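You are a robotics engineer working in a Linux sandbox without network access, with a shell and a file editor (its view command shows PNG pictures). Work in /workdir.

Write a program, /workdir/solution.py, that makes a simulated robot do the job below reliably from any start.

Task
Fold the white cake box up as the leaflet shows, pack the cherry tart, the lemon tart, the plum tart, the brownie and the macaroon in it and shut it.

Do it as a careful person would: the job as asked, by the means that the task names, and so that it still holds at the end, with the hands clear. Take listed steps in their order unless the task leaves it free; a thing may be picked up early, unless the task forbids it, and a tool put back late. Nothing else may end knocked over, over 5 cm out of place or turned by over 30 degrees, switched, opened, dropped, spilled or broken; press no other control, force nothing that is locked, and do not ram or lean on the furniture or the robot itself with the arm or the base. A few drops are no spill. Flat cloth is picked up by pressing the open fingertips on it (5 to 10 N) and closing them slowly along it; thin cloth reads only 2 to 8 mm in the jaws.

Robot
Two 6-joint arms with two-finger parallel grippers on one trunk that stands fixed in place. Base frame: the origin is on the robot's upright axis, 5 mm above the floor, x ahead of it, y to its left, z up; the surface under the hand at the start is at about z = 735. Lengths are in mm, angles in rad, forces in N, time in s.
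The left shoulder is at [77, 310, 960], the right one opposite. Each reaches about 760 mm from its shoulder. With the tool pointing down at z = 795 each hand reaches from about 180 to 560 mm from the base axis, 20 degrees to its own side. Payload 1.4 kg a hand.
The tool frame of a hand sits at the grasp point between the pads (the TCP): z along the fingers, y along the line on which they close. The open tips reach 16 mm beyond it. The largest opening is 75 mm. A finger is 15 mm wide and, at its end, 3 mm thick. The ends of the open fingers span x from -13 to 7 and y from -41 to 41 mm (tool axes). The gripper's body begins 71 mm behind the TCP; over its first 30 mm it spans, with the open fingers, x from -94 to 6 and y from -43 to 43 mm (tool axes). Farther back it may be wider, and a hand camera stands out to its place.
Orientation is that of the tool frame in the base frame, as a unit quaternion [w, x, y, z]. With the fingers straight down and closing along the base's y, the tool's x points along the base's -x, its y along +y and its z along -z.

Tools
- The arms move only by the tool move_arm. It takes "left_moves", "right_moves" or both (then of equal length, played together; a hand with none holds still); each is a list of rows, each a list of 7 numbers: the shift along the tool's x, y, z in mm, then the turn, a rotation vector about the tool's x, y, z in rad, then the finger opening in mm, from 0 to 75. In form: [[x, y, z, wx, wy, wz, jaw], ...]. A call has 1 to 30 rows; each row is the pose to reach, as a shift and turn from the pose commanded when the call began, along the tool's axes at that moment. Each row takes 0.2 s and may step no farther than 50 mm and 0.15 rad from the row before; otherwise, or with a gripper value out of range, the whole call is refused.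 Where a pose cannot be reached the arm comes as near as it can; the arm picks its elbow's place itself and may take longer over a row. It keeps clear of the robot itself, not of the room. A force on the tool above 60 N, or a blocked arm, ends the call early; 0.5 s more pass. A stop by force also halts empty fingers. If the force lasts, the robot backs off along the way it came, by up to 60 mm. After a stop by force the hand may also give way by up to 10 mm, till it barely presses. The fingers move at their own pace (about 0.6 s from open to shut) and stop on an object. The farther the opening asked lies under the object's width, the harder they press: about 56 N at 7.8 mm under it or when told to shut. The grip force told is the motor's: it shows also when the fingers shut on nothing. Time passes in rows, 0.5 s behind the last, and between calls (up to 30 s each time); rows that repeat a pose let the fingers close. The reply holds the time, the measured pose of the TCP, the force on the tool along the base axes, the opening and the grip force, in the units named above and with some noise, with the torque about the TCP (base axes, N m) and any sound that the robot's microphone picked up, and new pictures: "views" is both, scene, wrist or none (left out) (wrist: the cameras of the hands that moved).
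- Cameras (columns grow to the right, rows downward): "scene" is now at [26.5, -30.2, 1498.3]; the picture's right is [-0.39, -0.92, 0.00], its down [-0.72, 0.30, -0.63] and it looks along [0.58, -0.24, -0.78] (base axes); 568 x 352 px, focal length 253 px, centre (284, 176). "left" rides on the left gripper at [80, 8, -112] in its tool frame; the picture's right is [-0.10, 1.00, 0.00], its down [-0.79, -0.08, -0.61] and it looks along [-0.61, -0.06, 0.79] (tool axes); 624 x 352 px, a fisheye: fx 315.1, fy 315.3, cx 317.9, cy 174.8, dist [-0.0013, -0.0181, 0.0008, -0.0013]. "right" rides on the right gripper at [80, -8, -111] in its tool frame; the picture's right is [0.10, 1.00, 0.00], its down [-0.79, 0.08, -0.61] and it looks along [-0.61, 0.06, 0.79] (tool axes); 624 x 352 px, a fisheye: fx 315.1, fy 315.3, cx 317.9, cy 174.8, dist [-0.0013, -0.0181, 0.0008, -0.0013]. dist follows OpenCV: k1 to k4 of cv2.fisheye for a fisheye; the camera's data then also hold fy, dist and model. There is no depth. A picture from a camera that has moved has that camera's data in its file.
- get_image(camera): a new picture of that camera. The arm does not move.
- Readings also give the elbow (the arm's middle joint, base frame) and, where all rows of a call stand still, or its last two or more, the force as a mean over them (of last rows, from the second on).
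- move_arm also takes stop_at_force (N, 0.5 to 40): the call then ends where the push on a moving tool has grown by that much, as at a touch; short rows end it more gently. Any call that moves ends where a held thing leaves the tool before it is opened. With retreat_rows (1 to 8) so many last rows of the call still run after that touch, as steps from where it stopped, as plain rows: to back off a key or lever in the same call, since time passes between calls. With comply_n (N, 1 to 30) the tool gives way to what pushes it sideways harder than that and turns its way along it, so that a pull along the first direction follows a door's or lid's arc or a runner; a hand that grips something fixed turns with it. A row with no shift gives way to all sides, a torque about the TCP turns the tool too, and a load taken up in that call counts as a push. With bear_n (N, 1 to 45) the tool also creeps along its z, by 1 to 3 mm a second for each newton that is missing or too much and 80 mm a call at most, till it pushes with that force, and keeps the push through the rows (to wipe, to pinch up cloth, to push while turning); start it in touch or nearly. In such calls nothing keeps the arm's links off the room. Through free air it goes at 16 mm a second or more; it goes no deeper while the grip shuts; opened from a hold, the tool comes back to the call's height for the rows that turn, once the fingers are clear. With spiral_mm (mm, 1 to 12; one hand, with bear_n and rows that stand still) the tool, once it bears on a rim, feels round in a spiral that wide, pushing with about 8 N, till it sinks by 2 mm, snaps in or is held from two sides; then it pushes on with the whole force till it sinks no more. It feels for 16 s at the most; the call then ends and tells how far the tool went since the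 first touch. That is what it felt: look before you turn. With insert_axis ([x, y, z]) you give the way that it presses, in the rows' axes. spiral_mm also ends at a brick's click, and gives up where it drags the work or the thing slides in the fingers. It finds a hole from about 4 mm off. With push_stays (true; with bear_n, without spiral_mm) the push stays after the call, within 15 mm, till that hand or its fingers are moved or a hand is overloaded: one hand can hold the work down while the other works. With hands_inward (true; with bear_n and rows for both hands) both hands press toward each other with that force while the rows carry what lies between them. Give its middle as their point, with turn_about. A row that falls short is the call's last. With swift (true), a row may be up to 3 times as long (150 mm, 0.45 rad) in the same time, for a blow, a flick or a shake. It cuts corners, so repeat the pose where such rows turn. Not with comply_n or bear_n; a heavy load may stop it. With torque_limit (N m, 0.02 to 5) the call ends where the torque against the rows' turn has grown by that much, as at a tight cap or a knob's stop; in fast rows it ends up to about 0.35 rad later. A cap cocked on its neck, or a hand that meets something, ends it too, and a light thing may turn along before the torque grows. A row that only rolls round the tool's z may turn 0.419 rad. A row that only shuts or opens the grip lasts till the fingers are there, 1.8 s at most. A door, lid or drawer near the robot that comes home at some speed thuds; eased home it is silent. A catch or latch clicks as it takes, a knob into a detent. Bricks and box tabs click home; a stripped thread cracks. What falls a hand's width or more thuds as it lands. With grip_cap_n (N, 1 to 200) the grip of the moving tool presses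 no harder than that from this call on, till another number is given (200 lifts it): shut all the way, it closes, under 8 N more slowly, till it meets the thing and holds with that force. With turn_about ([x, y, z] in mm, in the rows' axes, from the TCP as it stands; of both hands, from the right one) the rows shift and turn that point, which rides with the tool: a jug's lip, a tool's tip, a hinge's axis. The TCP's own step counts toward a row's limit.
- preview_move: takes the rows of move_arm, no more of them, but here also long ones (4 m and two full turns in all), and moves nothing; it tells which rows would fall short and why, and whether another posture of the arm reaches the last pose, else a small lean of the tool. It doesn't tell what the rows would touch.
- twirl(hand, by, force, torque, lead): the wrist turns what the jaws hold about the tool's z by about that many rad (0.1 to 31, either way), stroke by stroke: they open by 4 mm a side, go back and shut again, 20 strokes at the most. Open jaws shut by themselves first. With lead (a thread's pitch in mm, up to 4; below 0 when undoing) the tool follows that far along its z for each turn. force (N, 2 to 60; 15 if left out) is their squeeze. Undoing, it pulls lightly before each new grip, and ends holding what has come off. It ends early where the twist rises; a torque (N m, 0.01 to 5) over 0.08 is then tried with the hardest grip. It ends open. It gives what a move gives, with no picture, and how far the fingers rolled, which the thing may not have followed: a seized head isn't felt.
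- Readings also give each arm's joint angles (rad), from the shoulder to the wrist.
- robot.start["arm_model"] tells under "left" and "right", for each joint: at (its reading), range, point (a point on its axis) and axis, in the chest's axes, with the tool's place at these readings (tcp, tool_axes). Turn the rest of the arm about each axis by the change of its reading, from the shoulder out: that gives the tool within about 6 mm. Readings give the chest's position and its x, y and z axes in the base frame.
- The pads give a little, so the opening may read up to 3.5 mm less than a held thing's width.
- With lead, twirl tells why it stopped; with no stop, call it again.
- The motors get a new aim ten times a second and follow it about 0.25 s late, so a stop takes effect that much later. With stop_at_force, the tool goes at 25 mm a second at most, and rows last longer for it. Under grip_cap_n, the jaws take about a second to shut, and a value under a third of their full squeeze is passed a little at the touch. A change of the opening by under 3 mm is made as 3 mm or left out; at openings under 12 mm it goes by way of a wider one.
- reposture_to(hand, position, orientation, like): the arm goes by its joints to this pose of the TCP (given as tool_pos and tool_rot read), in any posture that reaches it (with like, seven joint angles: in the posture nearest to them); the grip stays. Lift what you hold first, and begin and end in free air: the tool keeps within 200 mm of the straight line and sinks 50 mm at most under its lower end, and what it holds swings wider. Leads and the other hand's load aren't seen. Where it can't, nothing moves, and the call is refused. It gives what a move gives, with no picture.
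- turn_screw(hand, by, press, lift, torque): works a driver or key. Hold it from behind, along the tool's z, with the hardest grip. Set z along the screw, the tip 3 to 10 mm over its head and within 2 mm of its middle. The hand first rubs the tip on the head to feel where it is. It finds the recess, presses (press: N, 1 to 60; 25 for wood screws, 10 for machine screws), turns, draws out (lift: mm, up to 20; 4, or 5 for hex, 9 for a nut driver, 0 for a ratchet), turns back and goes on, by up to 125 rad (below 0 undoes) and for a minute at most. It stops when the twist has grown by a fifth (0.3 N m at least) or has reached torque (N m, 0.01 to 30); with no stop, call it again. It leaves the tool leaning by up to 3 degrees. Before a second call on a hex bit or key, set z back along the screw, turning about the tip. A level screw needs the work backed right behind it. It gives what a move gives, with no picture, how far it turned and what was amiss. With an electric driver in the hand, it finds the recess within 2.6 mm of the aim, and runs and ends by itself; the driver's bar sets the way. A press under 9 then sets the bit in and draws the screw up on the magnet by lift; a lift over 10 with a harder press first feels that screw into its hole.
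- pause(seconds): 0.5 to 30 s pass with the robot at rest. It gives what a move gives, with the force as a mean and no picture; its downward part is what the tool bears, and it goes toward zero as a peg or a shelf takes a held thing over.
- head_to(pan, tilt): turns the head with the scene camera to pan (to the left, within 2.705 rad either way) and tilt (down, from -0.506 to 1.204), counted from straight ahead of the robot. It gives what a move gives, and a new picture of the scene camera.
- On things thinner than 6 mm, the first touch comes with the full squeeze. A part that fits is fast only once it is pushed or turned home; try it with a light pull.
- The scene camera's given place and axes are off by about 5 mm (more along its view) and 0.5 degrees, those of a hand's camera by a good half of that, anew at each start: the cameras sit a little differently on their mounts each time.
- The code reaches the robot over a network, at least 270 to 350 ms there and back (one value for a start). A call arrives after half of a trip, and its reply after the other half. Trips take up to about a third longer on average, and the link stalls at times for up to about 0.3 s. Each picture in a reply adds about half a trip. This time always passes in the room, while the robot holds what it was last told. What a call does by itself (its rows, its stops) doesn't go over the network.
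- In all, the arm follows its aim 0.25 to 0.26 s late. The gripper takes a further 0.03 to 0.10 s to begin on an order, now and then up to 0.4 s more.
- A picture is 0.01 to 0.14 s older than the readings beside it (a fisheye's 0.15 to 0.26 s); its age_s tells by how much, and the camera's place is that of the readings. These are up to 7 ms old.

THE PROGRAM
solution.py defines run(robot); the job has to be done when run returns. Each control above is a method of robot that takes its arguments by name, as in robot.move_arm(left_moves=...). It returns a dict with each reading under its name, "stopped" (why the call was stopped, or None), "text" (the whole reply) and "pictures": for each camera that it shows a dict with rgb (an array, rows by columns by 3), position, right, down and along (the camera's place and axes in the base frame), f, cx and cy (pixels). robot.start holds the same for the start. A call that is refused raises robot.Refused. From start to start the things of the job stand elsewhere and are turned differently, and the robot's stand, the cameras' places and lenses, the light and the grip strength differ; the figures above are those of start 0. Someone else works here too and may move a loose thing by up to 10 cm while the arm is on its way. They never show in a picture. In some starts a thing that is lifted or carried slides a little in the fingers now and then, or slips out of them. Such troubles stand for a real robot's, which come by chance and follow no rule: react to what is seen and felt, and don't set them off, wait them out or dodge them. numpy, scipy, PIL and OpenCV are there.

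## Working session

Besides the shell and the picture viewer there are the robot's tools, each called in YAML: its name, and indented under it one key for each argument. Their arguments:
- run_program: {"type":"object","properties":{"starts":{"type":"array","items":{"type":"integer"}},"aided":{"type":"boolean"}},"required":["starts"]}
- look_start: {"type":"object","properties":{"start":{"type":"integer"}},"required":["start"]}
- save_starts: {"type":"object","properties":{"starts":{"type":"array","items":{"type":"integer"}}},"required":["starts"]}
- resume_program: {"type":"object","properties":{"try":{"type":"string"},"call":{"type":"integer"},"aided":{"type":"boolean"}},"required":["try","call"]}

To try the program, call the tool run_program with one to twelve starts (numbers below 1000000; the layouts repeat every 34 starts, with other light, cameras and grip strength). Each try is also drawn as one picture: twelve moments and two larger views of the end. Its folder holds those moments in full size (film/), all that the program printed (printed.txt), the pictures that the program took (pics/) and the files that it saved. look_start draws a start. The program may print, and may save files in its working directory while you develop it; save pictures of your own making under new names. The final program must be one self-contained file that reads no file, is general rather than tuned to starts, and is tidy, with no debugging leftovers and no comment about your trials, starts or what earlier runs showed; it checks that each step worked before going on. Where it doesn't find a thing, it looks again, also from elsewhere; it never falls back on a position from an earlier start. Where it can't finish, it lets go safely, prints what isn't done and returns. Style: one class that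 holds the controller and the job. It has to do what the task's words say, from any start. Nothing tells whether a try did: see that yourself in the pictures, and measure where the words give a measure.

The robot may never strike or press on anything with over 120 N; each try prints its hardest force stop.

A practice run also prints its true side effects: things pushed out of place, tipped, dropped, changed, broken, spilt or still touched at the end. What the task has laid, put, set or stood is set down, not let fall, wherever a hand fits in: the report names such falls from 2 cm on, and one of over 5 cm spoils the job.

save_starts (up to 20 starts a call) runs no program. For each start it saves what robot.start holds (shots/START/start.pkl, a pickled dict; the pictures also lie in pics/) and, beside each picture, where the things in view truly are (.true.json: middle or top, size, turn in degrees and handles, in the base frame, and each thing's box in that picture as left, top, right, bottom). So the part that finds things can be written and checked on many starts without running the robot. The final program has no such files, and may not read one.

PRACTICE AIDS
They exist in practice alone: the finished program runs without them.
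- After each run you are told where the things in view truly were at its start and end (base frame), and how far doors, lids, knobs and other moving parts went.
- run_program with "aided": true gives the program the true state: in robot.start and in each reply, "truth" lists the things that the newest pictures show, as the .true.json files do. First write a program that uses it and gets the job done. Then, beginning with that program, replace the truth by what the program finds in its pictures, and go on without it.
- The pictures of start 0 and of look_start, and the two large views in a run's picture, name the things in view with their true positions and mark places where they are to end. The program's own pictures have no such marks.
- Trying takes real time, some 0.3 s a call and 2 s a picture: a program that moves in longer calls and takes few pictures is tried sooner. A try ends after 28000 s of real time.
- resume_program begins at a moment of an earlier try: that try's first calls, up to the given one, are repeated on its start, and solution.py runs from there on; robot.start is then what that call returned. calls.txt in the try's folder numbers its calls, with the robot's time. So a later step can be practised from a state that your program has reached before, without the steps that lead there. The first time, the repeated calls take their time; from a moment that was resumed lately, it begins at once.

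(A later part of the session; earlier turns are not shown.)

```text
truly, parts that move: white cake box right front ear turns from 90 (shut) to 0 (open) degrees: 0 at the start, -5.8 to 151 on the way, 89.5 at the end; white cake box right side turns from 90 (shut) to 0 (open) degrees: 0 at the start, 0 to 136.9 on the way, 89.5 at the end; white cake box front wall turns from 90 (shut) to 0 (open) degrees: -0 at the start, -0.1 to 91.3 on the way, 89.3 at the end; white cake box wall top turns from 90 (shut) to 0 (open) degrees: -0 at the start, -0 to 128 on the way, 91.4 at the end; white cake box inner wall turns from 90 (shut) to 0 (open) degrees: 0 at the start, -1.2 to 109 on the way, 87.8 at the end; white cake box right back ear turns from 90 (shut) to 0 (open) degrees: 0 at the start, -5.8 to 172 on the way, 89.3 at the end; white cake box back wall turns from 90 (shut) to 0 (open) degrees: -0 at the start, -0.1 to 90.7 on the way, 87.5 at the end; white cake box left front ear turns from 90 (shut) to 0 (open) degrees: 0 at the start, -11 to 143.3 on the way, 89.5 at the end
The box is folded, packed and shut.

start 41: the program ran to its end; ended at 825 s after 186 calls; force stops 2, the hardest at 75 N; side effects: none; picture: runs/128_start41/film.png
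truly, at the start (base frame, mm): white cake box middle [479.0, -308.0, 739.0], turned 160.0 degrees; cherry tart middle [716.0, 109.0, 760.0], turned 78.0 degrees; white cake box inside top [478.0, -309.0, 740.0], turned 160.0 degrees; lemon tart middle [697.0, 31.0, 760.0], turned 115.0 degrees; plum tart middle [679.0, -47.0, 760.0], turned 152.0 degrees; brownie middle [635.0, 91.0, 761.0], turned 86.0 degrees; macaroon middle [615.0, 3.0, 762.0], turned 78.0 degrees; white cake box right side middle [369.0, -267.0, 739.0], turned to 0.0 degrees (shut 90.0, open 0.0); white cake box right front ear middle [407.0, -165.0, 739.0], turned to 0.0 degrees (shut 90.0, open 0.0); white cake box front wall middle [516.0, -207.0, 739.0], turned to -0.0 degrees (shut 90.0, open 0.0); white cake box right back ear middle [332.0, -367.0, 739.0], turned to 0.0 degrees (shut 90.0, open 0.0); white cake box wall top middle [524.0, -185.0, 739.0], turned to -0.0 degrees (shut 90.0, open 0.0); white cake box inner wall middle [533.0, -163.0, 739.0], turned to 0.0 degrees (shut 90.0, open 0.0); white cake box back wall middle [441.0, -408.0, 739.0], turned to -0.0 degrees (shut 90.0, open 0.0); white cake box left side middle [588.0, -349.0, 739.0], turned to 0.0 degrees (shut 90.0, open 0.0); white cake box right lid wing middle [304.0, -469.0, 739.0], turned to 0.0 degrees (shut 90.0, open 0.0)
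truly, at the end (base frame, mm): white cake box middle [400.0, -250.0, 739.0], turned 167.0 degrees; cherry tart middle [716.0, 109.0, 760.0], turned 78.0 degrees; white cake box inside top [400.0, -251.0, 740.0], turned 167.0 degrees; lemon tart middle [697.0, 31.0, 760.0], turned 115.0 degrees; plum tart middle [679.0, -47.0, 760.0], turned 152.0 degrees; brownie middle [635.0, 91.0, 761.0], turned 86.0 degrees; macaroon middle [615.0, 3.0, 762.0], turned 78.0 degrees; white cake box right lid wing middle [248.0, -432.0, 739.0], turned to 0.0 degrees (shut 90.0, open 0.0); white cake box lid flap middle [332.0, -549.0, 739.0], turned to 0.0 degrees (shut 90.0, open 0.0); white cake box lid middle [353.0, -454.0, 739.0], turned to 0.0 degrees (shut 90.0, open 0.0); white cake box right back ear middle [306.0, -314.0, 763.0], turned to 89.1 degrees (shut 90.0, open 0.0); white cake box back wall middle [376.0, -354.0, 739.0], turned to -0.0 degrees (shut 90.0, open 0.0); white cake box left lid wing middle [458.0, -480.0, 739.0], turned to 0.1 degrees (shut 90.0, open 0.0); white cake box left back ear middle [458.0, -348.0, 764.0], turned to 89.5 degrees (shut 90.0, open 0.0); white cake box right side middle [302.0, -227.0, 759.0], turned to 79.4 degrees (shut 90.0, open 0.0); white cake box left side middle [499.0, -272.0, 759.0], turned to 76.6 degrees (shut 90.0, open 0.0)
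truly, parts that move: white cake box right side turns from 90 (shut) to 0 (open) degrees: 0 at the start, 0 to 142.5 on the way, 79.4 at the end; white cake box right front ear turns from 90 (shut) to 0 (open) degrees: 0 at the start, -17.9 to 148.6 on the way, 80.1 at the end; white cake box front wall turns from 90 (shut) to 0 (open) degrees: -0 at the start, -0.1 to 96.5 on the way, 55.3 at the end; white cake box right back ear turns from 90 (shut) to 0 (open) degrees: 0 at the start, -17.9 to 172 on the way, 89.1 at the end; white cake box wall top turns from 90 (shut) to 0 (open) degrees: -0 at the start, -0.1 to 129.3 on the way, 48.8 at the end; white cake box inner wall turns from 90 (shut) to 0 (open) degrees: 0 at the start, -1.1 to 106.1 on the way, 54.7 at the end; white cake box back wall turns from 90 (shut) to 0 (open) degrees: -0 at the start, -0.1 to 0.1 on the way, -0 at the end; white cake box left side turns from 90 (shut) to 0 (open) degrees: 0 at the start, 0 to 144.6 on the way, 76.6 at the end
Not done: roll the inner wall over and lock its tabs, fold the right wing in, fold the left wing in, fold the flap in, fold the back wall up, bring the box to where it can be shut, pack the cherry tart, pack the lemon tart, pack the plum tart, pack the brownie, pack the macaroon, shut the lid.
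```

```bash
cd /workdir; cat dev/sm.sh | tail -3; for n in 9 1 33 23 31 19 34 36 38 39 40 41; do echo "== $n"; grep -E 'FAIL|EXC|!! (stopped|.*reach)' runs/128_start$n/notes.txt | grep -v 'held thing left' | sed -E "s/'//g; s/the force on the tool passed its limit/FORCE/; s/a move ended early//" | cut -c1-150; done
```

```text
#!/bin/bash
# sm.sh RUN : failures and stops of each start
for d in /workdir/runs/$1_start*; do echo "== ${d##*/}: slides $(grep -c 'SLIDE\|DRAG' $d/notes.txt)"; grep -E 'FAIL|EXC|END|!!' $d/notes.txt | grep -v 'held thing left' | sed 's/  */ /g' | cut -c1-${W:-170} | head -${N:-12}; cat $d/printed.txt | tail -1 | cut -c1-100; done
== 9
 12 FAIL the arms do not reach [make_room:2103, make_room:1650]
146 !! stopped in row 3 (left hand): FORCE at 92  roll_down
146 FAIL  (stopped in row 3 (left hand): FORCE at 92 N (the readings [double_wall:1422, roll_down:1350, move:467]
== 1
 72 FAIL an ear springs back too far [fold_ear:1282]
 91 FAIL an ear springs back too far [fold_ear:1282]
== 33
220 FAIL no hand gets at the cherry tart [pack:1842, take:1812]
225 FAIL the arms do not reach [make_room:2103, make_room:1650]
228 FAIL there is no place at which the arms reach the box [make_room:2103, make_room:1645, drag:2107, drag:1582]
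231 FAIL the arms do not reach [make_room:2103, make_room:1650]
== 23
 82 FAIL the jaws did not close on the wall [make_room:2103, make_room:1647, slide:2105, slide:1562]
133 !! stopped in row 14 (left hand): FORCE at 60 level_inner_wall
133 FAIL  (stopped in row 14 (left hand): FORCE at 60 N (the reading [double_wall:1422, roll_down:1340, level_inner_wall:1328, move:467]
== 31
246 !! right hand out of reach, approached as far as the arm can: row 30 (row 30: the arm would meet the other arm; short by 6.0 mm and 0.07 rad) rais
246 FAIL  (out of reach) [raise_back:1471, move:467]
== 19
247 FAIL the macaroon slipped out of the jaws [pack:1846]
275 FAIL the box does not look as it should [shut:1964, bring_down:1956, see:2089, see:885]
296 FAIL the box does not look as it should [shut:1964, bring_down:1949, tuck:1925, see:2089, see:885]
317 FAIL the lid does not stay down [shut:1970]
337 FAIL the lid does not stay down [shut:1970]
== 34
 67 FAIL an ear springs back too far [fold_ear:1282]
231 FAIL no hand gets at the cherry tart [pack:1842, take:1812]
235 FAIL the arms do not reach [make_room:2103, make_room:1650]
238 FAIL there is no place at which the arms reach the box [make_room:2103, make_room:1645, drag:2107, drag:1582]
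241 FAIL the arms do not reach [make_room:2103, make_room:1650]
== 36
== 38
== 39
== 40
 51 FAIL a flap springs back too far [<lambda>:1982, fold_flap:1197]
280 FAIL a flap springs back too far [fold_flap:1197]
== 41
128 FAIL the inner wall jams on the ears [double_wall:1422, roll_down:1353]
147 FAIL the inner wall jams on the ears [double_wall:1422, roll_down:1353]
163 !! stopped in row 6 (left hand): FORCE at 60  roll_down
163 FAIL  (stopped in row 6 (left hand): FORCE at 60 N (the readings [double_wall:1422, roll_down:1350, move:467]
180 !! stopped in row 3 (left hand): FORCE at 75  roll_down
180 FAIL  (stopped in row 3 (left hand): FORCE at 75 N (the readings [double_wall:1422, roll_down:1350, move:467]
```

```bash
cd /workdir; cat dev/p6_pack.py
```

```text
    # ------------------------------------------------------------------ finding the pastries

    def learn_white(self, view):
        """Notes the colour in which a camera shows the empty floor of the box."""
        floor = apply(self.box(), self.skin['floor'])[None, :, :2]
        rgb, shown = self.from_above(view, floor, self.x[2] + CARD)
        if shown.mean() > .3:
            self.white.setdefault(view[0], np.median(rgb[shown], 0))

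    def looks(self, view, kind):
        """For each pixel its colour, and how much that is like a pastry's: from -1 to 1, and 0 where it is hidden."""
        name, picture, _, mask = view
        red, green, blue = np.log((cv2.GaussianBlur(picture['rgb'].astype(np.float32), (0, 0), .7) + 8) / (self.white[name] + 8)).T
        colour = np.array([red - green, green - blue, (red + green + blue) / 3]).T
        odds = {each: (1 + (((colour - mean) / spread) ** 2).sum(2) / 12) ** -7.5 / np.prod(spread)
                for each, (mean, spread) in COLOURS.items()}
        likeness = ((2 * odds[kind] + sum(odds[each] for each in IN_GLARE.get(kind, ()))) / (sum(odds.values()) + .02) - 1) * (1 - mask)
        return np.dstack([colour, np.pad(likeness[1:-1, 1:-1], 1)]).astype(np.float32)

    def spot(self, view, kind, places):
        """How well a pastry shows at the best of the places (x, y, z, yaw), and that place made exact."""
        looks, camera = self.looks(view, kind), self.camera(*view[:2])

        def pixels(points):
            return project(view[1], apply(inverse(camera), points))

        def merits(spots, near):
            face = PASTRIES[kind].face @ about(UP, near[3]).T
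            rim = face[ConvexHull(pixels(near[:3] + face), qhull_options='QJ').vertices]
            rim, middle = finer([*rim, rim[0]], 32 // len(rim) or 1)[1:], (rim.max(0) + rim.min(0)) / 2
            rings = np.array([sample(looks, pixels(spots[:, None] + middle + scale * (rim - middle)))
                              for scale in (.35, .7, .86, .95, 1.05, 1.14, 1.3, 1.6)])
            patch = (rings[:4, ..., 3] - rings[4:, ..., 3]).mean((0, 2)) / 2
            edge = np.linalg.norm((rings[3] - rings[4]) * [2, 2, 1, 0], axis=2)
            return patch * (.6 + .8 * (edge / (edge + .5)).mean(1))

        likeness = sample(cv2.blur(looks[..., 3], (5, 5)), pixels(places[None, :, :3] + PASTRIES[kind].face.mean(0)))[0]
        places = places[np.argsort(-likeness)[:1500]]
        best = places[merits(places[:, :3], np.median(places[:30], 0)).argmax()]
        axes = np.array([[1, 0, 0], [0, 1, 0], 3 * unit(best[:3] + 15 * UP - camera[:3, 3]) * (view[0] != 'scene')])
        level, shifts = best[2], np.array(list(product((0, -1, 1, -2, 2), repeat=3))) @ axes
        for size in (3, 1.5, 1.5, .7):
            spots, trials = best[:3] + size * shifts, []
            for turn in range(-4, 5) if kind == 'brownie' else [0]:
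                near = best + [0, 0, 0, 3.5 * size * turn]
                merit = merits(spots, near) - ((spots[:, 2] - level) / 30) ** 2
                trials.append((merit.max(), np.r_[spots[merit.argmax()], near[3]]))
            merit, best = max(trials, key=lambda trial: trial[0])
        return merit, best

    def contents(self):
        """Points all over the pastries that are in the box."""
        return apply(self.box(), np.vstack([np.zeros((0, 3)), *self.packed.values()]))

    @staticmethod
    def pastry_points(kind, place):
        return apply(pose(about(UP, place[3]), place[:3]), filled(PASTRIES[kind].body))

    def in_box(self, places):
        return np.all(np.abs((places[..., :2] - self.x[:2]) @ self.box()[:2, :2]) < PANELS['floor'][3][1], -1)

    def note_pastry(self, kind, place):
        self.loose.pop(kind, None)
        if self.in_box(place):
            self.packed[kind] = apply(inverse(self.box()), self.pastry_points(kind, place))
        else:
            self.loose[kind] = place

    def find_pastries(self, view):
        """Looks all over the table for the pastries that are not yet known to be in the box."""
        level = self.x[2] + np.where(self.in_box(GRID), CARD, BOARD * self.board)
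        places, self.loose = np.dstack([GRID, level, 0 * level])[::2, ::2][self.table[::2, ::2] > 0], {}
        for kind in PASTRIES:
            if kind not in self.packed:
                taken = np.vstack([self.contents(), *(self.pastry_points(*item) for item in self.loose.items())])
                merit, place = self.spot(view, kind, places[cdist(places[:, :2], taken[::3, :2]).min(1, initial=99) > 12])
                if merit > .17:
                    self.note_pastry(kind, place)

    def find_near(self, hand, reply, kind, place):
        """Finds a pastry exactly in a hand's picture, close to where it should be."""
        places = np.array([[dx, dy, 0, 0] for dx, dy in product(range(-36, 37, 4), repeat=2)]) + place
        merit, found = self.spot(self.views({hand: reply['pictures'][hand]})[0], kind, places)
        if merit < .3 or np.linalg.norm(found[:2] - place[:2]) > 25:
            raise Trouble(f'the {kind} is not where it was')
        self.note_pastry(kind, found)

    # ------------------------------------------------------------------ packing

    @staticmethod
    def gripping(grasp, height=0., jaw=0.):
        R = about(UP, grasp.heading) @ about([0, 1, 0], -grasp.pitch) @ np.diag([-1., 1, -1])
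        point = np.add(grasp[:3], [*polar(-grasp.short, grasp.heading), grasp.waist + grasp.pitch / 12 + height])
        return Way(pose(R, point) @ pose(p=5 * UP - TIP), float(jaw))

    def carrying(self, start, end):
        """Waypoints that take a held pastry up from one grasp and across to above another."""
        return [self.gripping(Grasp(*grasp)._replace(z=self.x[2] + CARRY)) for grasp in np.linspace(start, end, 7)]

    @staticmethod
    def grasps(hand, place, step, manner):
        """Grasps at a place (x, y, z, yaw), a step apart in heading; those that point away from the shoulder first."""
        out = place[:3] - SHOULDER[hand]
        natural = np.degrees(np.arctan2(out[1], out[0]))
        turns = np.arange(-180, 180, step) + (place[3] - natural) % step
        return [Grasp(*place[:3], natural + turn, *manner) for turn in sorted(turns, key=abs) if abs(turn) < 110]

    def grasp_room(self, hand, grasp, jaw, points):
        """The room for a hand at a pastry, where little has to do."""
        ways = [self.gripping(grasp, height, jaw) for height in (0, 25, 55)]
        return 3.5 * min(self.room(hand, ways, points), apply(ways[0].pose, np.vstack(BODY))[:, 2].min() - self.x[2])

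    def berth(self, hand):
        """The next free place in the box: the corners, from the one farthest from the hand's shoulder, then the middle."""
        berths = apply(self.box(), np.insert(np.array(BERTHS, float), 2, CARD, 1))
        berths[:4] = berths[np.argsort(-np.linalg.norm(berths[:4] - SHOULDER[hand], axis=1))]
        return berths[cdist(berths[:, :2], self.contents()[:, :2]).min(1, initial=27).argmax()]

    def pack_stances(self, kind, hands=HANDS):
        """The hand, its grasp of a pastry where that lies, and its grasp where it sets it down in the box.

        A hand that leans far sees the pastry badly, so that counts as too little room if moving the box could spare it.
        """
        if kind not in self.loose:
            return AMPLE, None
        place, chosen, upright = self.loose[kind], {}, []
        board = np.insert(GRID[self.board & (np.linalg.norm(GRID - place[:2], axis=2) > 60)][::5], 2, self.x[2] + BOARD, 1)
        points = np.vstack([self.scenery['standing'], self.box_points(), self.contents(), board,
                            *(self.pastry_points(*item) for item in self.loose.items() if item[0] != kind)])
        points = points[points[:, 2] > self.x[2] + 6]

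        def room(option):
            hand, (pitch, short) = option
            manner = pitch, short, PASTRIES[kind].waist
            least, start = self.roomiest(self.grasps(hand, place, 90 if kind == 'brownie' else 15, manner),
                                         lambda grasp: self.grasp_room(hand, grasp, PASTRIES[kind].width + 24, points))
            if least < 0:
                return least

            def end_room(end):
                own = self.grasp_room(hand, end, PASTRIES[kind].width + 12, points)
                return own if own < 0 else min(own, 3.5 * self.room(hand, self.carrying(start, end), points))

            own, end = self.roomiest(self.grasps(hand, np.r_[self.berth(hand), 0], 15, (min(pitch, 48), *manner[1:])), end_room)
            chosen[option] = (hand, start, end)
            upright.append(pitch < 50 and least > 3 * ENOUGH)
            return min(least, own, ENOUGH - 1 if pitch > 50 and any(upright) else own)

        hands = sorted(hands, key=lambda hand: np.linalg.norm(place[:3] - SHOULDER[hand]))
        least, option = self.roomiest([*product(hands, product((25, 35, 15, 44, 5), [0])),
                                       *product(hands, [(52, 0), (59, 0), (59, 6), (59, 11)])], room)
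        return least, chosen.get(option)

    def take(self, kind):
        """Looks at a pastry with one hand, from ever closer, and grips it. Returns the hand and the grasps, as pack_stances does."""
        hands, level = HANDS, self.loose[kind][2]
        for looks in range(6):
            room, choice = self.pack_stances(kind, hands)
            if room < 0 or choice is None:
                raise Trouble(f'no hand gets at the {kind}')
            hand, start, _ = choice
            at = partial(self.gripping, start, jaw=PASTRIES[kind].width + 24)
            hands, above = [hand], at(max(30 if looks else 50, start.pitch))
            off = np.linalg.norm(gap(self.goal[hand].pose, above.pose) * [1, 1, 1, 40, 40, 40])
            if looks > 1 and off < 6 * looks:
                self.move(**{hand: [above, at(0), at(0), at(0, jaw=0)]}, speed=80, hold=8, grip=2.5)
                if not -11 < self.reading[hand + '_gripper_width'] - PASTRIES[kind].width < 8:
                    raise Trouble(f'the jaws did not close on the {kind}')
                return choice
            self.calibrate(hand)
            self.park(OTHER[hand])
            reply = self.move(**{hand: [above] if off < 45 else self.route(hand, above.pose, above.jaw)}, hold=2, views='wrist')
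            self.loose[kind][2] = level
            self.find_near(hand, reply, kind, self.loose[kind])
        raise Trouble(f'the {kind} keeps moving')

    def set_down(self, hand, kind, grasp):
        at = partial(self.gripping, grasp)
        self.move(**{hand: [self.carrying(grasp, grasp)[0], at(10), at(-2)._replace(speed=25)]}, speed=80, hold=1)
        jaw = PASTRIES[kind].width + 12
        return self.move(**{hand: [at(0, jaw)] * 6 + [at(40, jaw), at(52, 70)]}, speed=80, hold=2, views='wrist')

    def pack(self, kind, _):
        """Takes a pastry from wherever it lies now and sets it down in the box."""
        self.park(*HANDS)
        reply = self.call('get_image', camera='scene')
        self.see(reply)
        self.find_pastries(self.views(reply['pictures'])[0])
        if kind in self.loose:
            hand, start, end = self.take(kind)
            berth = apply(inverse(self.box()), end[:3])
            reply = self.move(**{hand: self.carrying(start, end)}, speed=110, hold=2, views='both')
            if self.reading[hand + '_gripper_width'] < 18:
                raise Trouble(f'the {kind} slipped out of the jaws')
            try:
                self.see(reply)
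                if np.linalg.norm(apply(self.box(), berth) - end[:3]) > 25:
                    raise Trouble('the box has moved')
            except Trouble:
                self.move(**{hand: self.carrying(end, start)}, speed=110)
                self.set_down(hand, kind, start)
                raise
            end = Grasp(*apply(self.box(), berth), *end[3:])
            self.find_near(hand, self.set_down(hand, kind, end), kind, np.array(end[:4]))
        if kind not in self.packed:
            raise Trouble(f'the {kind} is not to be seen')
```

```bash
cd /workdir; dev/nt.sh 128_33 208 226; dev/nt.sh 128_34 222 236; cat > /tmp/t.py <<'E'
import sys,json,glob; sys.path.insert(0,'/workdir/dev')
import numpy as np
out=[]
for n in range(34):
    T={t['name']:t for c in('scene','left','right') for t in json.load(open(f'/workdir/shots/{n}/pics/000_{c}.true.json'))['things']}
    d=[min(np.hypot(T[k]['centre'][0]-60,T[k]['centre'][1]-y) for y in (300,-300)) for k in ('cherry tart','lemon tart','plum tart','brownie','macaroon') if k in T]
    if d and max(d)>620: print(n,np.round(d))
E
python3 /tmp/t.py
```

```text
208 see 0.78 back=32 
212 SLIDE [385. -250.3 177.3] -> [430. -100. 177.]
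212 grip (sideR r+1/0/0 0) 13 of 13
216 BRING THE BOX TO WHERE IT CAN BE SHUT (l+1/0/8 r-1/0/12) room 27 cpu 10
216 PACK THE CHERRY TART (left (734 104 754 -45 59 11 10) (477 -139 737 -90 48 11 10)) room 9 cpu 0
220 cherry tart at [734. 110.] err [5. 10. -12. 0.] tilt 0
220 FAIL no hand gets at the cherry tart ['pack:1842', 'take:1812']
225 FAIL the arms do not reach ['make_room:2103', 'make_room:1650']
223 SLIDE [474.1 -124.4 200.6] -> [475. -125. 185.]
223 grip (sideR r+1/0/0 0) 15 of 15
228 BRING THE BOX TO WHERE IT CAN BE SHUT (l+1/0/18 r-1/0/28) room 44 cpu 13
228 PACK THE CHERRY TART (left (761 154 751 -15 59 0 10) (528 -158 736 -30 48 0 10)) room 10 cpu 0
230 cherry tart at [753. 171.] err [-1. 21. -2. 0.] tilt 0
230 lemon tart at [742. 92.] err [-0. 21. -2. 0.] tilt 0
230 plum tart at [733. 11.] err [2. 19. -2. 0.] tilt 0
230 macaroon at [666. 56.] err [2. 20. -2. 0.] tilt 0
231 cherry tart at [755. 174.] err [1. 24. -9. 0.] tilt 0
231 FAIL no hand gets at the cherry tart ['pack:1842', 'take:1812']
235 FAIL the arms do not reach ['make_room:2103', 'make_room:1650']
0 [710. 720. 732. 639. 658.]
7 [683. 691. 669. 612. 629.]
29 [512. 536. 571. 593. 623.]
33 [698. 630. 565. 632. 552.]
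```

```bash
cd /workdir; cat > dev/t_far.py <<'E'
import sys; sys.path.insert(0,'/workdir/dev')
from ov import *
from itertools import product
for a in sys.argv[1:]:
    run,n,kind=a.split(':'); kind=[k for k in S.PASTRIES if kind in k][0]
    L=load(runs(run.replace('_','_start'))[0]); s,r,e=at(L,int(n)+1); s.__dict__.update({k:v for k,v in e['pre'].items() if k in('x','loose','packed')})
    place=s.loose[kind]; print(a,'box',s.x[:3],s.truth['white cake box']['centre'],{k[:3]:((v[:3]-[*s.truth[k]['centre'][:2],s.truth[k]['foot_top_z'][0]]).round()) for k,v in s.loose.items()})
    board=np.insert(S.GRID[s.board&(np.linalg.norm(S.GRID-place[:2],axis=2)>60)][::5],2,s.x[2]+S.BOARD,1)
    P={'stand':s.scenery['standing'],'box':s.box_points(),'board':board,**{k[:3]:s.pastry_points(k,v) for k,v in s.loose.items() if k!=kind}}
    res=[]
    for hand,m in product(S.HANDS,[(44,0),(52,0),(59,0),(59,6),(59,11)]):
        for g in s.grasps(hand,place,15,(*m,10)):
            W=[s.gripping(g,h,70) for h in (0,25,55)]; ease=min(s.ease(hand,w) for w in W)
            if ease>-5:
                c={k:round(min(s.clearance(hand,w,p,S.PARKED[S.OTHER[hand]]) for w in W)) for k,p in P.items()}; low=S.apply(W[0].pose,np.vstack(S.BODY))[:,2].min()-s.x[2]
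                res.append((min(ease,low,*c.values()),hand,m,round(g.heading),round(ease),round(low),{k:v for k,v in c.items() if v<8}))
    for x in sorted(res,key=lambda x:-x[0])[:7]: print('  ',*x[1:])
E
python3 dev/t_far.py 128_33:220:cherry 128_34:231:cherry; rm -f /tmp/*.png; python3 dev/ov.py 2 1 128_33:L:220 128_34:L:231
```

```text
128_33:220:cherry box [ 430.7 -100.2  734.2] [422.0, -106.0, 740.0] {'lem': array([ 4.,  8., -5.]), 'plu': array([ 4.,  8., -5.]), 'bro': array([ 2.,  9., -5.]), 'mac': array([ 5.,  9., -5.]), 'che': array([  5.,  10., -12.])}
   left (59, 0) -45 3 -5 {'board': 2, 'lem': 0, 'bro': 7}
   left (59, 6) -45 10 -5 {'board': 7, 'lem': -1}
   left (59, 11) -45 16 -5 {'lem': -2}
   left (59, 6) -30 38 -5 {'board': -10, 'lem': -1, 'bro': 4, 'mac': -9}
   left (59, 0) -30 29 -5 {'board': -12, 'lem': 2, 'bro': 7, 'mac': -10}
   left (59, 0) 0 27 -5 {'board': -12, 'plu': -5, 'bro': 1, 'mac': 0}
   left (59, 6) 0 36 -5 {'board': -12, 'plu': -6, 'bro': -2, 'mac': 0}
128_34:231:cherry box [ 476.4 -125.3  732.8] [470.0, -138.0, 736.0] {'lem': array([-0., 21., -2.]), 'plu': array([ 2., 19., -2.]), 'bro': array([ 0., 18., -2.]), 'mac': array([ 2., 20., -2.]), 'che': array([ 1., 24., -9.])}
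   left (59, 0) -15 28 -5 {'bro': 5}
   left (59, 0) 0 25 -5 {}
   left (59, 0) -30 13 -5 {'bro': 0}
   left (59, 0) 15 3 -5 {'lem': 2, 'bro': 6}
   left (59, 6) -15 37 -5 {'bro': 2}
   left (59, 6) 0 33 -5 {}
   left (59, 6) -30 21 -5 {'bro': 0}
```

View /tmp/a.png

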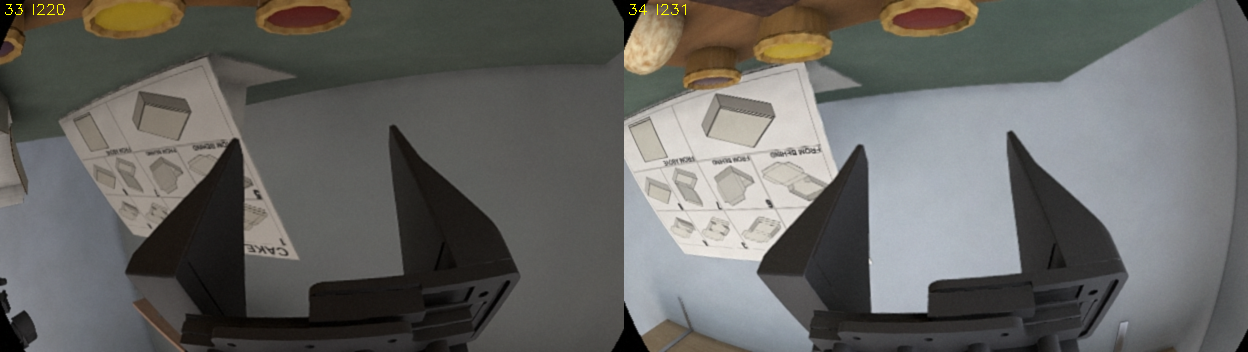

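```bash
cd /workdir; cat dev/mac.py; python3 dev/mac.py '128*' macar
```

```text
"""mac.py pattern: grips of pastries"""
import sys; sys.path.insert(0,'/workdir/dev')
from ov import *
for run in runs(sys.argv[1]):
    L=load(run)
    for i,(nm,r,e) in enumerate(L):
        if e and e.get('args',{}).get('grip_cap_n')==2.5:
            s,r,e=at(L,e['n']); h='left' if 'left_moves' in e['args'] else 'right'
            T=s.tool(h); G=s.goal[h].pose; p=S.apply(T,S.TIP-5*S.UP); g=S.apply(G,S.TIP-5*S.UP)
            k=min(s.loose,key=lambda k:np.linalg.norm(s.loose[k][:2]-p[:2]))
            if len(sys.argv)>2 and sys.argv[2] not in k: continue
            t=s.truth.get(k); r2=L[i+1][1]
            print(run,e['n'],k,'tip-goal',(p-g).round(1),'tip-est',(p-s.loose[k][:3]).round(1),'level',round(s.loose[k][2]-s.x[2],1),'w',r[h+'_gripper_width'],'g',r[h+'_grasp_force'],'next',r2[h+'_gripper_width'],r2[h+'_grasp_force'],bool(r2['stopped']),t and t['size'])
128_start1 281 macaroon tip-goal [-1.3  1.3 -1.2] tip-est [-1.3  1.3  6.9] level 13.3 w 38.8 g 4.7 next 38.8 4.9 False [42.0, 42.0, 25.0]
128_start19 245 macaroon tip-goal [ 2.4 -0.9  5.3] tip-est [ 2.4 -0.9 13.4] level 13.5 w 38.4 g 18.3 next 10.4 0.0 True [42.0, 42.0, 25.0]
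128_start19 258 macaroon tip-goal [-0.6  0.5  0.4] tip-est [-0.6  0.5  9.3] level -1.1 w 38.1 g 1.8 next 38.1 2.4 False [42.0, 42.0, 25.0]
128_start23 287 macaroon tip-goal [-0.6  0.5  0.9] tip-est [-0.6  0.5  9. ] level 13.5 w 39.3 g 2.3 next 39.3 2.9 False [42.0, 42.0, 25.0]
128_start31 310 macaroon tip-goal [-0.8 -0.5 -0. ] tip-est [-0.8 -0.5  8.1] level 20.2 w 38.7 g 4.8 next 38.7 4.6 False [42.0, 42.0, 25.0]
128_start36 249 macaroon tip-goal [ 0.1  0.6 -0.3] tip-est [0.1 0.6 7.8] level 14.8 w 37.7 g 7.0 next 33.3 5.5 False [42.0, 42.0, 25.0]
128_start38 253 macaroon tip-goal [ 0.4 -0.7  2.7] tip-est [ 0.4 -0.7 10.8] level 12.0 w 38.9 g 4.8 next 38.9 4.7 False [42.0, 42.0, 25.0]
128_start39 284 macaroon tip-goal [ 0.7 -1.4  2.4] tip-est [ 0.7 -1.4 10.5] level 13.5 w 38.5 g 2.2 next 38.5 2.8 False [42.0, 42.0, 25.0]
128_start40 462 macaroon tip-goal [1.  0.  2.3] tip-est [ 1.   0.  10.4] level 13.5 w 38.2 g 2.5 next 38.2 2.6 False [42.0, 42.0, 25.0]
128_start9 296 macaroon tip-goal [-1.6  0.7 -0.2] tip-est [-1.6  0.7  8.7] level 11.8 w 39.3 g 5.4 next 39.3 5.3 False [42.0, 42.0, 25.0]
```

```bash
cd /workdir; cat > dev/gr.py <<'E'
"""gr.py pattern: width and grip force of each pastry grip: at the grip, after the carry, at set-down"""
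import sys; sys.path.insert(0,'/workdir/dev')
from ov import *
for run in runs(sys.argv[1]):
    L=load(run); out=[]
    for i,(nm,r,e) in enumerate(L):
        if e and e.get('args',{}).get('grip_cap_n') and 'take' in e['tag'].split('/')[-1]:
            h='left' if 'left_moves' in e['args'] else 'right'
            out.append(h[0]+' '.join(f"{x[1][h+'_gripper_width']:.0f}/{x[1][h+'_grasp_force']}" for x in L[i:i+2] if x[1]))
    print(run,' | '.join(out))
E
python3 dev/gr.py '12[048]*'; python3 - <<'E'
import sys; sys.path.insert(0,'/workdir/dev')
from ov import *
for run,ns in (('128_start19',(244,245,246,247)),('128_start36',(248,249,250,251,252))):
    L=load(runs(run)[0])
    for n in ns:
        s,r,e=at(L,n); t=s.truth['macaroon']; print(run,n,t['centre'],t['tilt'],s.tt['macaroon'],r['left_ft_force'],r['left_gripper_width'],r['left_grasp_force'],(r['stopped'] or '')[:40],len(e['args']['left_moves']))
E
rm -f /tmp/*.png; python3 dev/ov.py 2 1 128_19:L:244 128_36:L:248 128_36:L:250 128_36:L:252
```

```text
120_start19 
120_start23 
120_start27 l42/4.2 38/3.2 | l42/5.8 37/3.8 | l42/3.4 38/3.2 | l36/2.7 36/2.6 | l35/1.3 0/13.5 | l30/0.0 48/0.0 | l36/7.2 35/3.7
120_start29 l45/0.7 41/3.0 | l42/8.7 40/4.6 | l43/0.8 43/1.9 | l37/12.4 34/3.4 | l36/4.1 1/0.1 | l36/3.5 36/2.0
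120_start30 l43/3.5 43/4.2 | l43/3.2 43/3.4 | l43/9.0 42/5.6 | l37/2.1 37/1.8 | l38/4.0 38/4.1
120_start31 l42/9.8 40/1.6 | l42/3.9 38/2.4 | l41/3.6 37/2.8 | l36/22.0 37/7.0 | l39/3.3 39/3.3
124_start14 l44/1.9 40/2.6 | l42/1.3 39/3.1 | l43/1.0 40/2.0 | l38/3.0 38/3.3 | l39/1.2 35/4.6
124_start16 l43/0.9 40/3.3 | l42/8.9 40/3.2 | l42/4.7 38/4.1 | l35/1.8 30/2.8 | l39/12.0 10/0.0 | l40/5.0 40/5.3
124_start19 
124_start3 
124_start32 l43/1.1 36/3.0 | l45/11.4 37/2.0 | l42/3.5 38/2.0 | l39/2.4 39/2.8 | l39/6.3 39/5.5
124_start9 
128_start1 l42/3.6 41/2.0 | l42/10.4 40/3.3 | l42/6.0 41/2.7 | l37/2.5 37/2.7 | l39/4.7 39/4.9
128_start19 l40/4.2 36/3.1 | l42/0.6 35/3.6 | l42/5.0 38/1.8 | l36/5.0 36/5.5 | l38/18.3 10/0.0 | l38/1.8 38/2.4
128_start23 l43/2.1 43/2.0 | l43/9.1 41/3.1 | l43/1.1 43/1.7 | l37/2.5 37/2.6 | l39/2.3 39/2.9
128_start31 l43/1.0 39/1.8 | l42/3.8 38/2.9 | l42/3.0 38/2.5 | l38/5.7 38/5.0 | l39/4.8 39/4.6
128_start33 
128_start34 
128_start36 l42/1.0 39/2.9 | l42/3.7 41/2.0 | l43/0.9 39/3.4 | l36/1.2 33/4.1 | l38/7.0 33/5.5
128_start38 l42/10.8 36/2.9 | l42/1.1 35/3.1 | l43/0.7 36/2.7 | l36/10.3 33/2.2 | l39/4.8 39/4.7
128_start39 l42/4.6 42/2.5 | l43/1.5 40/5.0 | l42/4.7 42/3.0 | l35/9.7 34/3.8 | l38/2.2 38/2.8
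128_start40 l43/2.7 43/2.3 | l44/1.9 44/1.9 | l42/2.2 42/3.3 | l38/3.8 38/4.2 | l38/2.5 38/2.6
128_start41 
128_start9 l42/0.7 39/2.5 | l43/1.5 40/2.4 | l41/6.8 37/3.8 | l36/1.7 33/4.6 | l39/5.4 39/5.3
128_start19 244 [554.0, 154.0, 768.0] 0 244 [-3.9, 0.7, 0.4] 65.8 0.0  3
128_start19 245 [554.0, 155.0, 769.0] 0 245 [3.9, -1.5, -0.6] 38.4 18.3  13
128_start19 246 [577.0, 40.0, 756.0] 0 246 [-0.9, 0.4, -1.7] 10.4 0.0 stopped in row 7 (left hand): the held t 23
128_start19 247 [577.0, 40.0, 756.0] 0 247 [-3.4, 5.3, 0.1] 0.0 25.5  17
128_start36 248 [419.0, 199.0, 770.0] 0 248 [3.1, -0.5, 0.4] 66.1 0.0  3
128_start36 249 [420.0, 201.0, 770.0] 0 249 [0.3, 0.2, 0.3] 37.7 7.0  13
128_start36 250 [427.0, -78.0, 817.0] 1 250 [-3.7, 4.5, -0.9] 33.3 5.5  23
128_start36 251 [426.0, -79.0, 761.0] 1 251 [-3.2, 4.5, 3.8] 33.3 5.9  9
128_start36 252 [426.0, -79.0, 761.0] 0 252 [-1.7, 2.6, -1.1] 70.2 0.0  12
```

View /tmp/a.png

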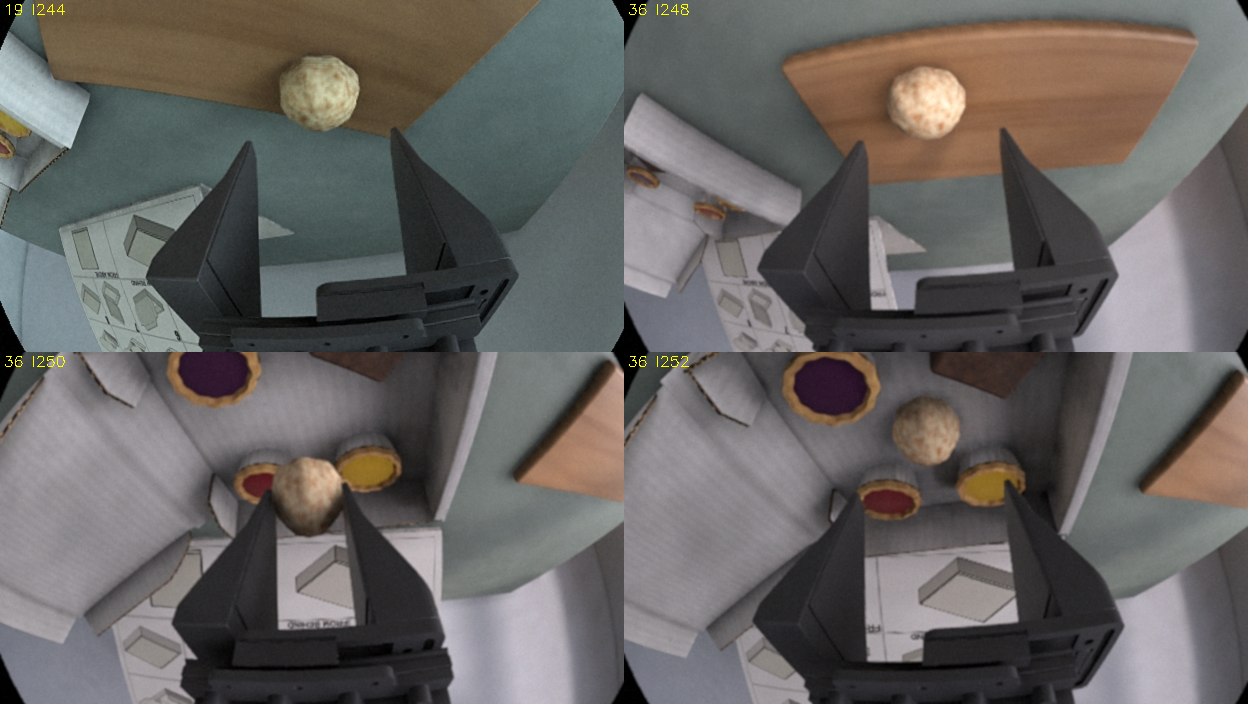

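```bash
cd /workdir; cat > dev/e_x.py <<'E'
def exp(s):
    kind='macaroon'; room,(h,start,end)=s.pack_stances(kind,['left']); at=partial(s.gripping,start,jaw=66)
    s.move(**{h:[at(0)]},speed=80,hold=2)
    def raw(jaws,cap=None):
        t=s.reading['t']; r=s.call('move_arm',left_moves=[[0,0,0,0,0,0,float(j)] for j in jaws],**({'grip_cap_n':cap} if cap else {}))
        return f"{r['t']-t:.1f}s {r['left_gripper_width']}/{r['left_grasp_force']}"
    def wait():
        r=s.call('pause',seconds=.5); return f"{r['left_gripper_width']}/{r['left_grasp_force']}"
    for first,jaws,cap in [(66,[0]*25,2.5),(66,[0]*25,2.5),(66,[0],2.5),(66,[0]*4,2.5),(46,[0],2.5),(46,[0]*15,2.5),(46,[0]*15,1),(46,[38]*15,2.5),(46,[37]*15,2.5),(46,[35]*15,2.5),(66,[0]*25,2.5)]:
        raw([first]*6); s.say(first,jaws[0],len(jaws),cap,raw(jaws,cap),wait(),wait(),wait())
    raw([66]*6); s.move(**{h:[at(50)]},speed=80)
E
dev/mk.sh dev/e_x.py runs/128_start36 248
```

```text
(no output)
```

resume_program:
  try: "128_start36"
  call: 248
  aided: true

```text
start 36: the program ran to its end; ended at 1170 s after 58 calls; force stops 0; side effects: none; picture: runs/129_start36/film.png
truly, at the start (base frame, mm): white cake box middle [365.0, -83.0, 747.0], turned -158.0 degrees; cherry tart middle [521.0, 304.0, 768.0], turned 77.0 degrees; white cake box inside top [366.0, -84.0, 748.0], turned -158.0 degrees; lemon tart middle [503.0, 226.0, 768.0], turned 114.0 degrees; plum tart middle [484.0, 148.0, 768.0], turned 151.0 degrees; brownie middle [440.0, 286.0, 769.0], turned 85.0 degrees; macaroon middle [419.0, 199.0, 770.0], turned 77.0 degrees; white cake box right side middle [257.0, -127.0, 747.0], turned to 0.0 degrees (shut 90.0, open 0.0); white cake box right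 front ear middle [216.0, -26.0, 747.0], turned to 0.0 degrees (shut 90.0, open 0.0); white cake box front wall middle [325.0, 17.0, 747.0], turned to -0.0 degrees (shut 90.0, open 0.0); white cake box wall top middle [316.0, 39.0, 747.0], turned to -0.0 degrees (shut 90.0, open 0.0); white cake box inner wall middle [307.0, 60.0, 747.0], turned to 0.0 degrees (shut 90.0, open 0.0); white cake box right back ear middle [297.0, -225.0, 747.0], turned to 0.0 degrees (shut 90.0, open 0.0); white cake box back wall middle [406.0, -182.0, 747.0], turned to -0.0 degrees (shut 90.0, open 0.0); white cake box left side middle [474.0, -39.0, 747.0], turned to 0.0 degrees (shut 90.0, open 0.0); white cake box left front ear middle [433.0, 62.0, 747.0], turned to 0.0 degrees (shut 90.0, open 0.0)
truly, at the end (base frame, mm): white cake box middle [423.0, -75.0, 747.0], turned -176.0 degrees; cherry tart middle [479.0, -112.0, 759.0], turned 48.0 degrees; white cake box inside top [423.0, -77.0, 748.0], turned -176.0 degrees; lemon tart middle [471.0, -41.0, 759.0], turned 54.0 degrees; plum tart middle [377.0, -118.0, 759.0], turned 137.0 degrees; brownie middle [367.0, -45.0, 760.0], turned 60.0 degrees; macaroon middle [419.0, 201.0, 770.0], turned 78.0 degrees; cooling board middle [466.0, 234.0, 751.0], turned 167.0 degrees; white cake box wall top middle [417.0, 8.0, 788.0], turned to 90.8 degrees (shut 90.0, open 0.0); white cake box front wall middle [416.0, 11.0, 768.0], turned to 89.3 degrees (shut 90.0, open 0.0); white cake box inner wall middle [417.0, 4.0, 768.0], turned to 88.2 degrees (shut 90.0, open 0.0); white cake box lid flap middle [444.0, -336.0, 872.0], turned to 46.9 degrees (shut 90.0, open 0.0); white cake box right lid wing middle [346.0, -266.0, 827.0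], turned to 89.5 degrees (shut 90.0, open 0.0); white cake box left side middle [520.0, -68.0, 768.0], turned to 89.1 degrees (shut 90.0, open 0.0); white cake box right side middle [327.0, -83.0, 768.0], turned to 89.4 degrees (shut 90.0, open 0.0); white cake box lid middle [438.0, -265.0, 813.0], turned to -0.3 degrees (shut 90.0, open 0.0)
truly, parts that move: white cake box right side turns from 90 (shut) to 0 (open) degrees: 0 at the start, 0 to 142.7 on the way, 89.4 at the end; white cake box right front ear turns from 90 (shut) to 0 (open) degrees: 0 at the start, -14.1 to 148.1 on the way, 89.5 at the end; white cake box front wall turns from 90 (shut) to 0 (open) degrees: -0 at the start, -0.1 to 91.4 on the way, 89.3 at the end; white cake box wall top turns from 90 (shut) to 0 (open) degrees: -0 at the start, -0 to 126.1 on the way, 90.8 at the end; white cake box inner wall turns from 90 (shut) to 0 (open) degrees: 0 at the start, -1.1 to 110.4 on the way, 88.2 at the end; white cake box right back ear turns from 90 (shut) to 0 (open) degrees: 0 at the start, -14.3 to 172 on the way, 88.8 at the end; white cake box back wall turns from 90 (shut) to 0 (open) degrees: -0 at the start, -0.5 to 83.2 on the way, 32.7 at the end; white cake box left side turns from 90 (shut) to 0 (open) degrees: 0 at the start, 0 to 142.1 on the way, 89.1 at the end
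```

```bash
cd /workdir; dev/nt.sh 129_36; sed -n '248,251p' runs/128_start36/calls.txt
```

```text
254 66 0 25 2.5 7.6s 39.4/1.9 39.4/1.8 39.4/1.6 39.4/1.3
259 66 0 25 2.5 7.6s 38.0/2.3 38.0/2.5 38.0/2.4 38.0/2.7
264 66 0 1 2.5 2.8s 36.0/4.6 36.0/4.5 36.0/4.8 36.0/4.5
269 66 0 4 2.5 3.7s 36.8/2.8 36.8/2.4 36.8/2.8 36.8/3.0
274 46 0 1 2.5 1.5s 37.1/1.7 37.1/2.2 37.1/2.6 37.1/2.1
279 46 0 15 2.5 4.4s 36.8/2.9 36.8/3.1 36.8/3.3 36.8/2.2
284 46 0 15 1 4.4s 37.1/2.4 37.1/2.2 37.1/2.0 37.1/2.2
289 46 38 15 2.5 4.5s 36.8/2.5 36.8/2.5 36.8/2.6 36.8/2.4
294 46 37 15 2.5 4.3s 37.1/2.4 37.1/1.9 37.1/2.0 37.1/1.5
299 46 35 15 2.5 4.5s 36.8/2.5 36.8/2.6 36.8/2.3 36.8/2.8
304 66 0 25 2.5 7.8s 36.5/3.5 36.5/3.0 36.5/3.5 36.5/3.6
306 END t 1170 cpu 1
248 1041.3 s move_arm
249 1045.4 s move_arm
250 1050.9 s move_arm
251 1054.0 s move_arm
```

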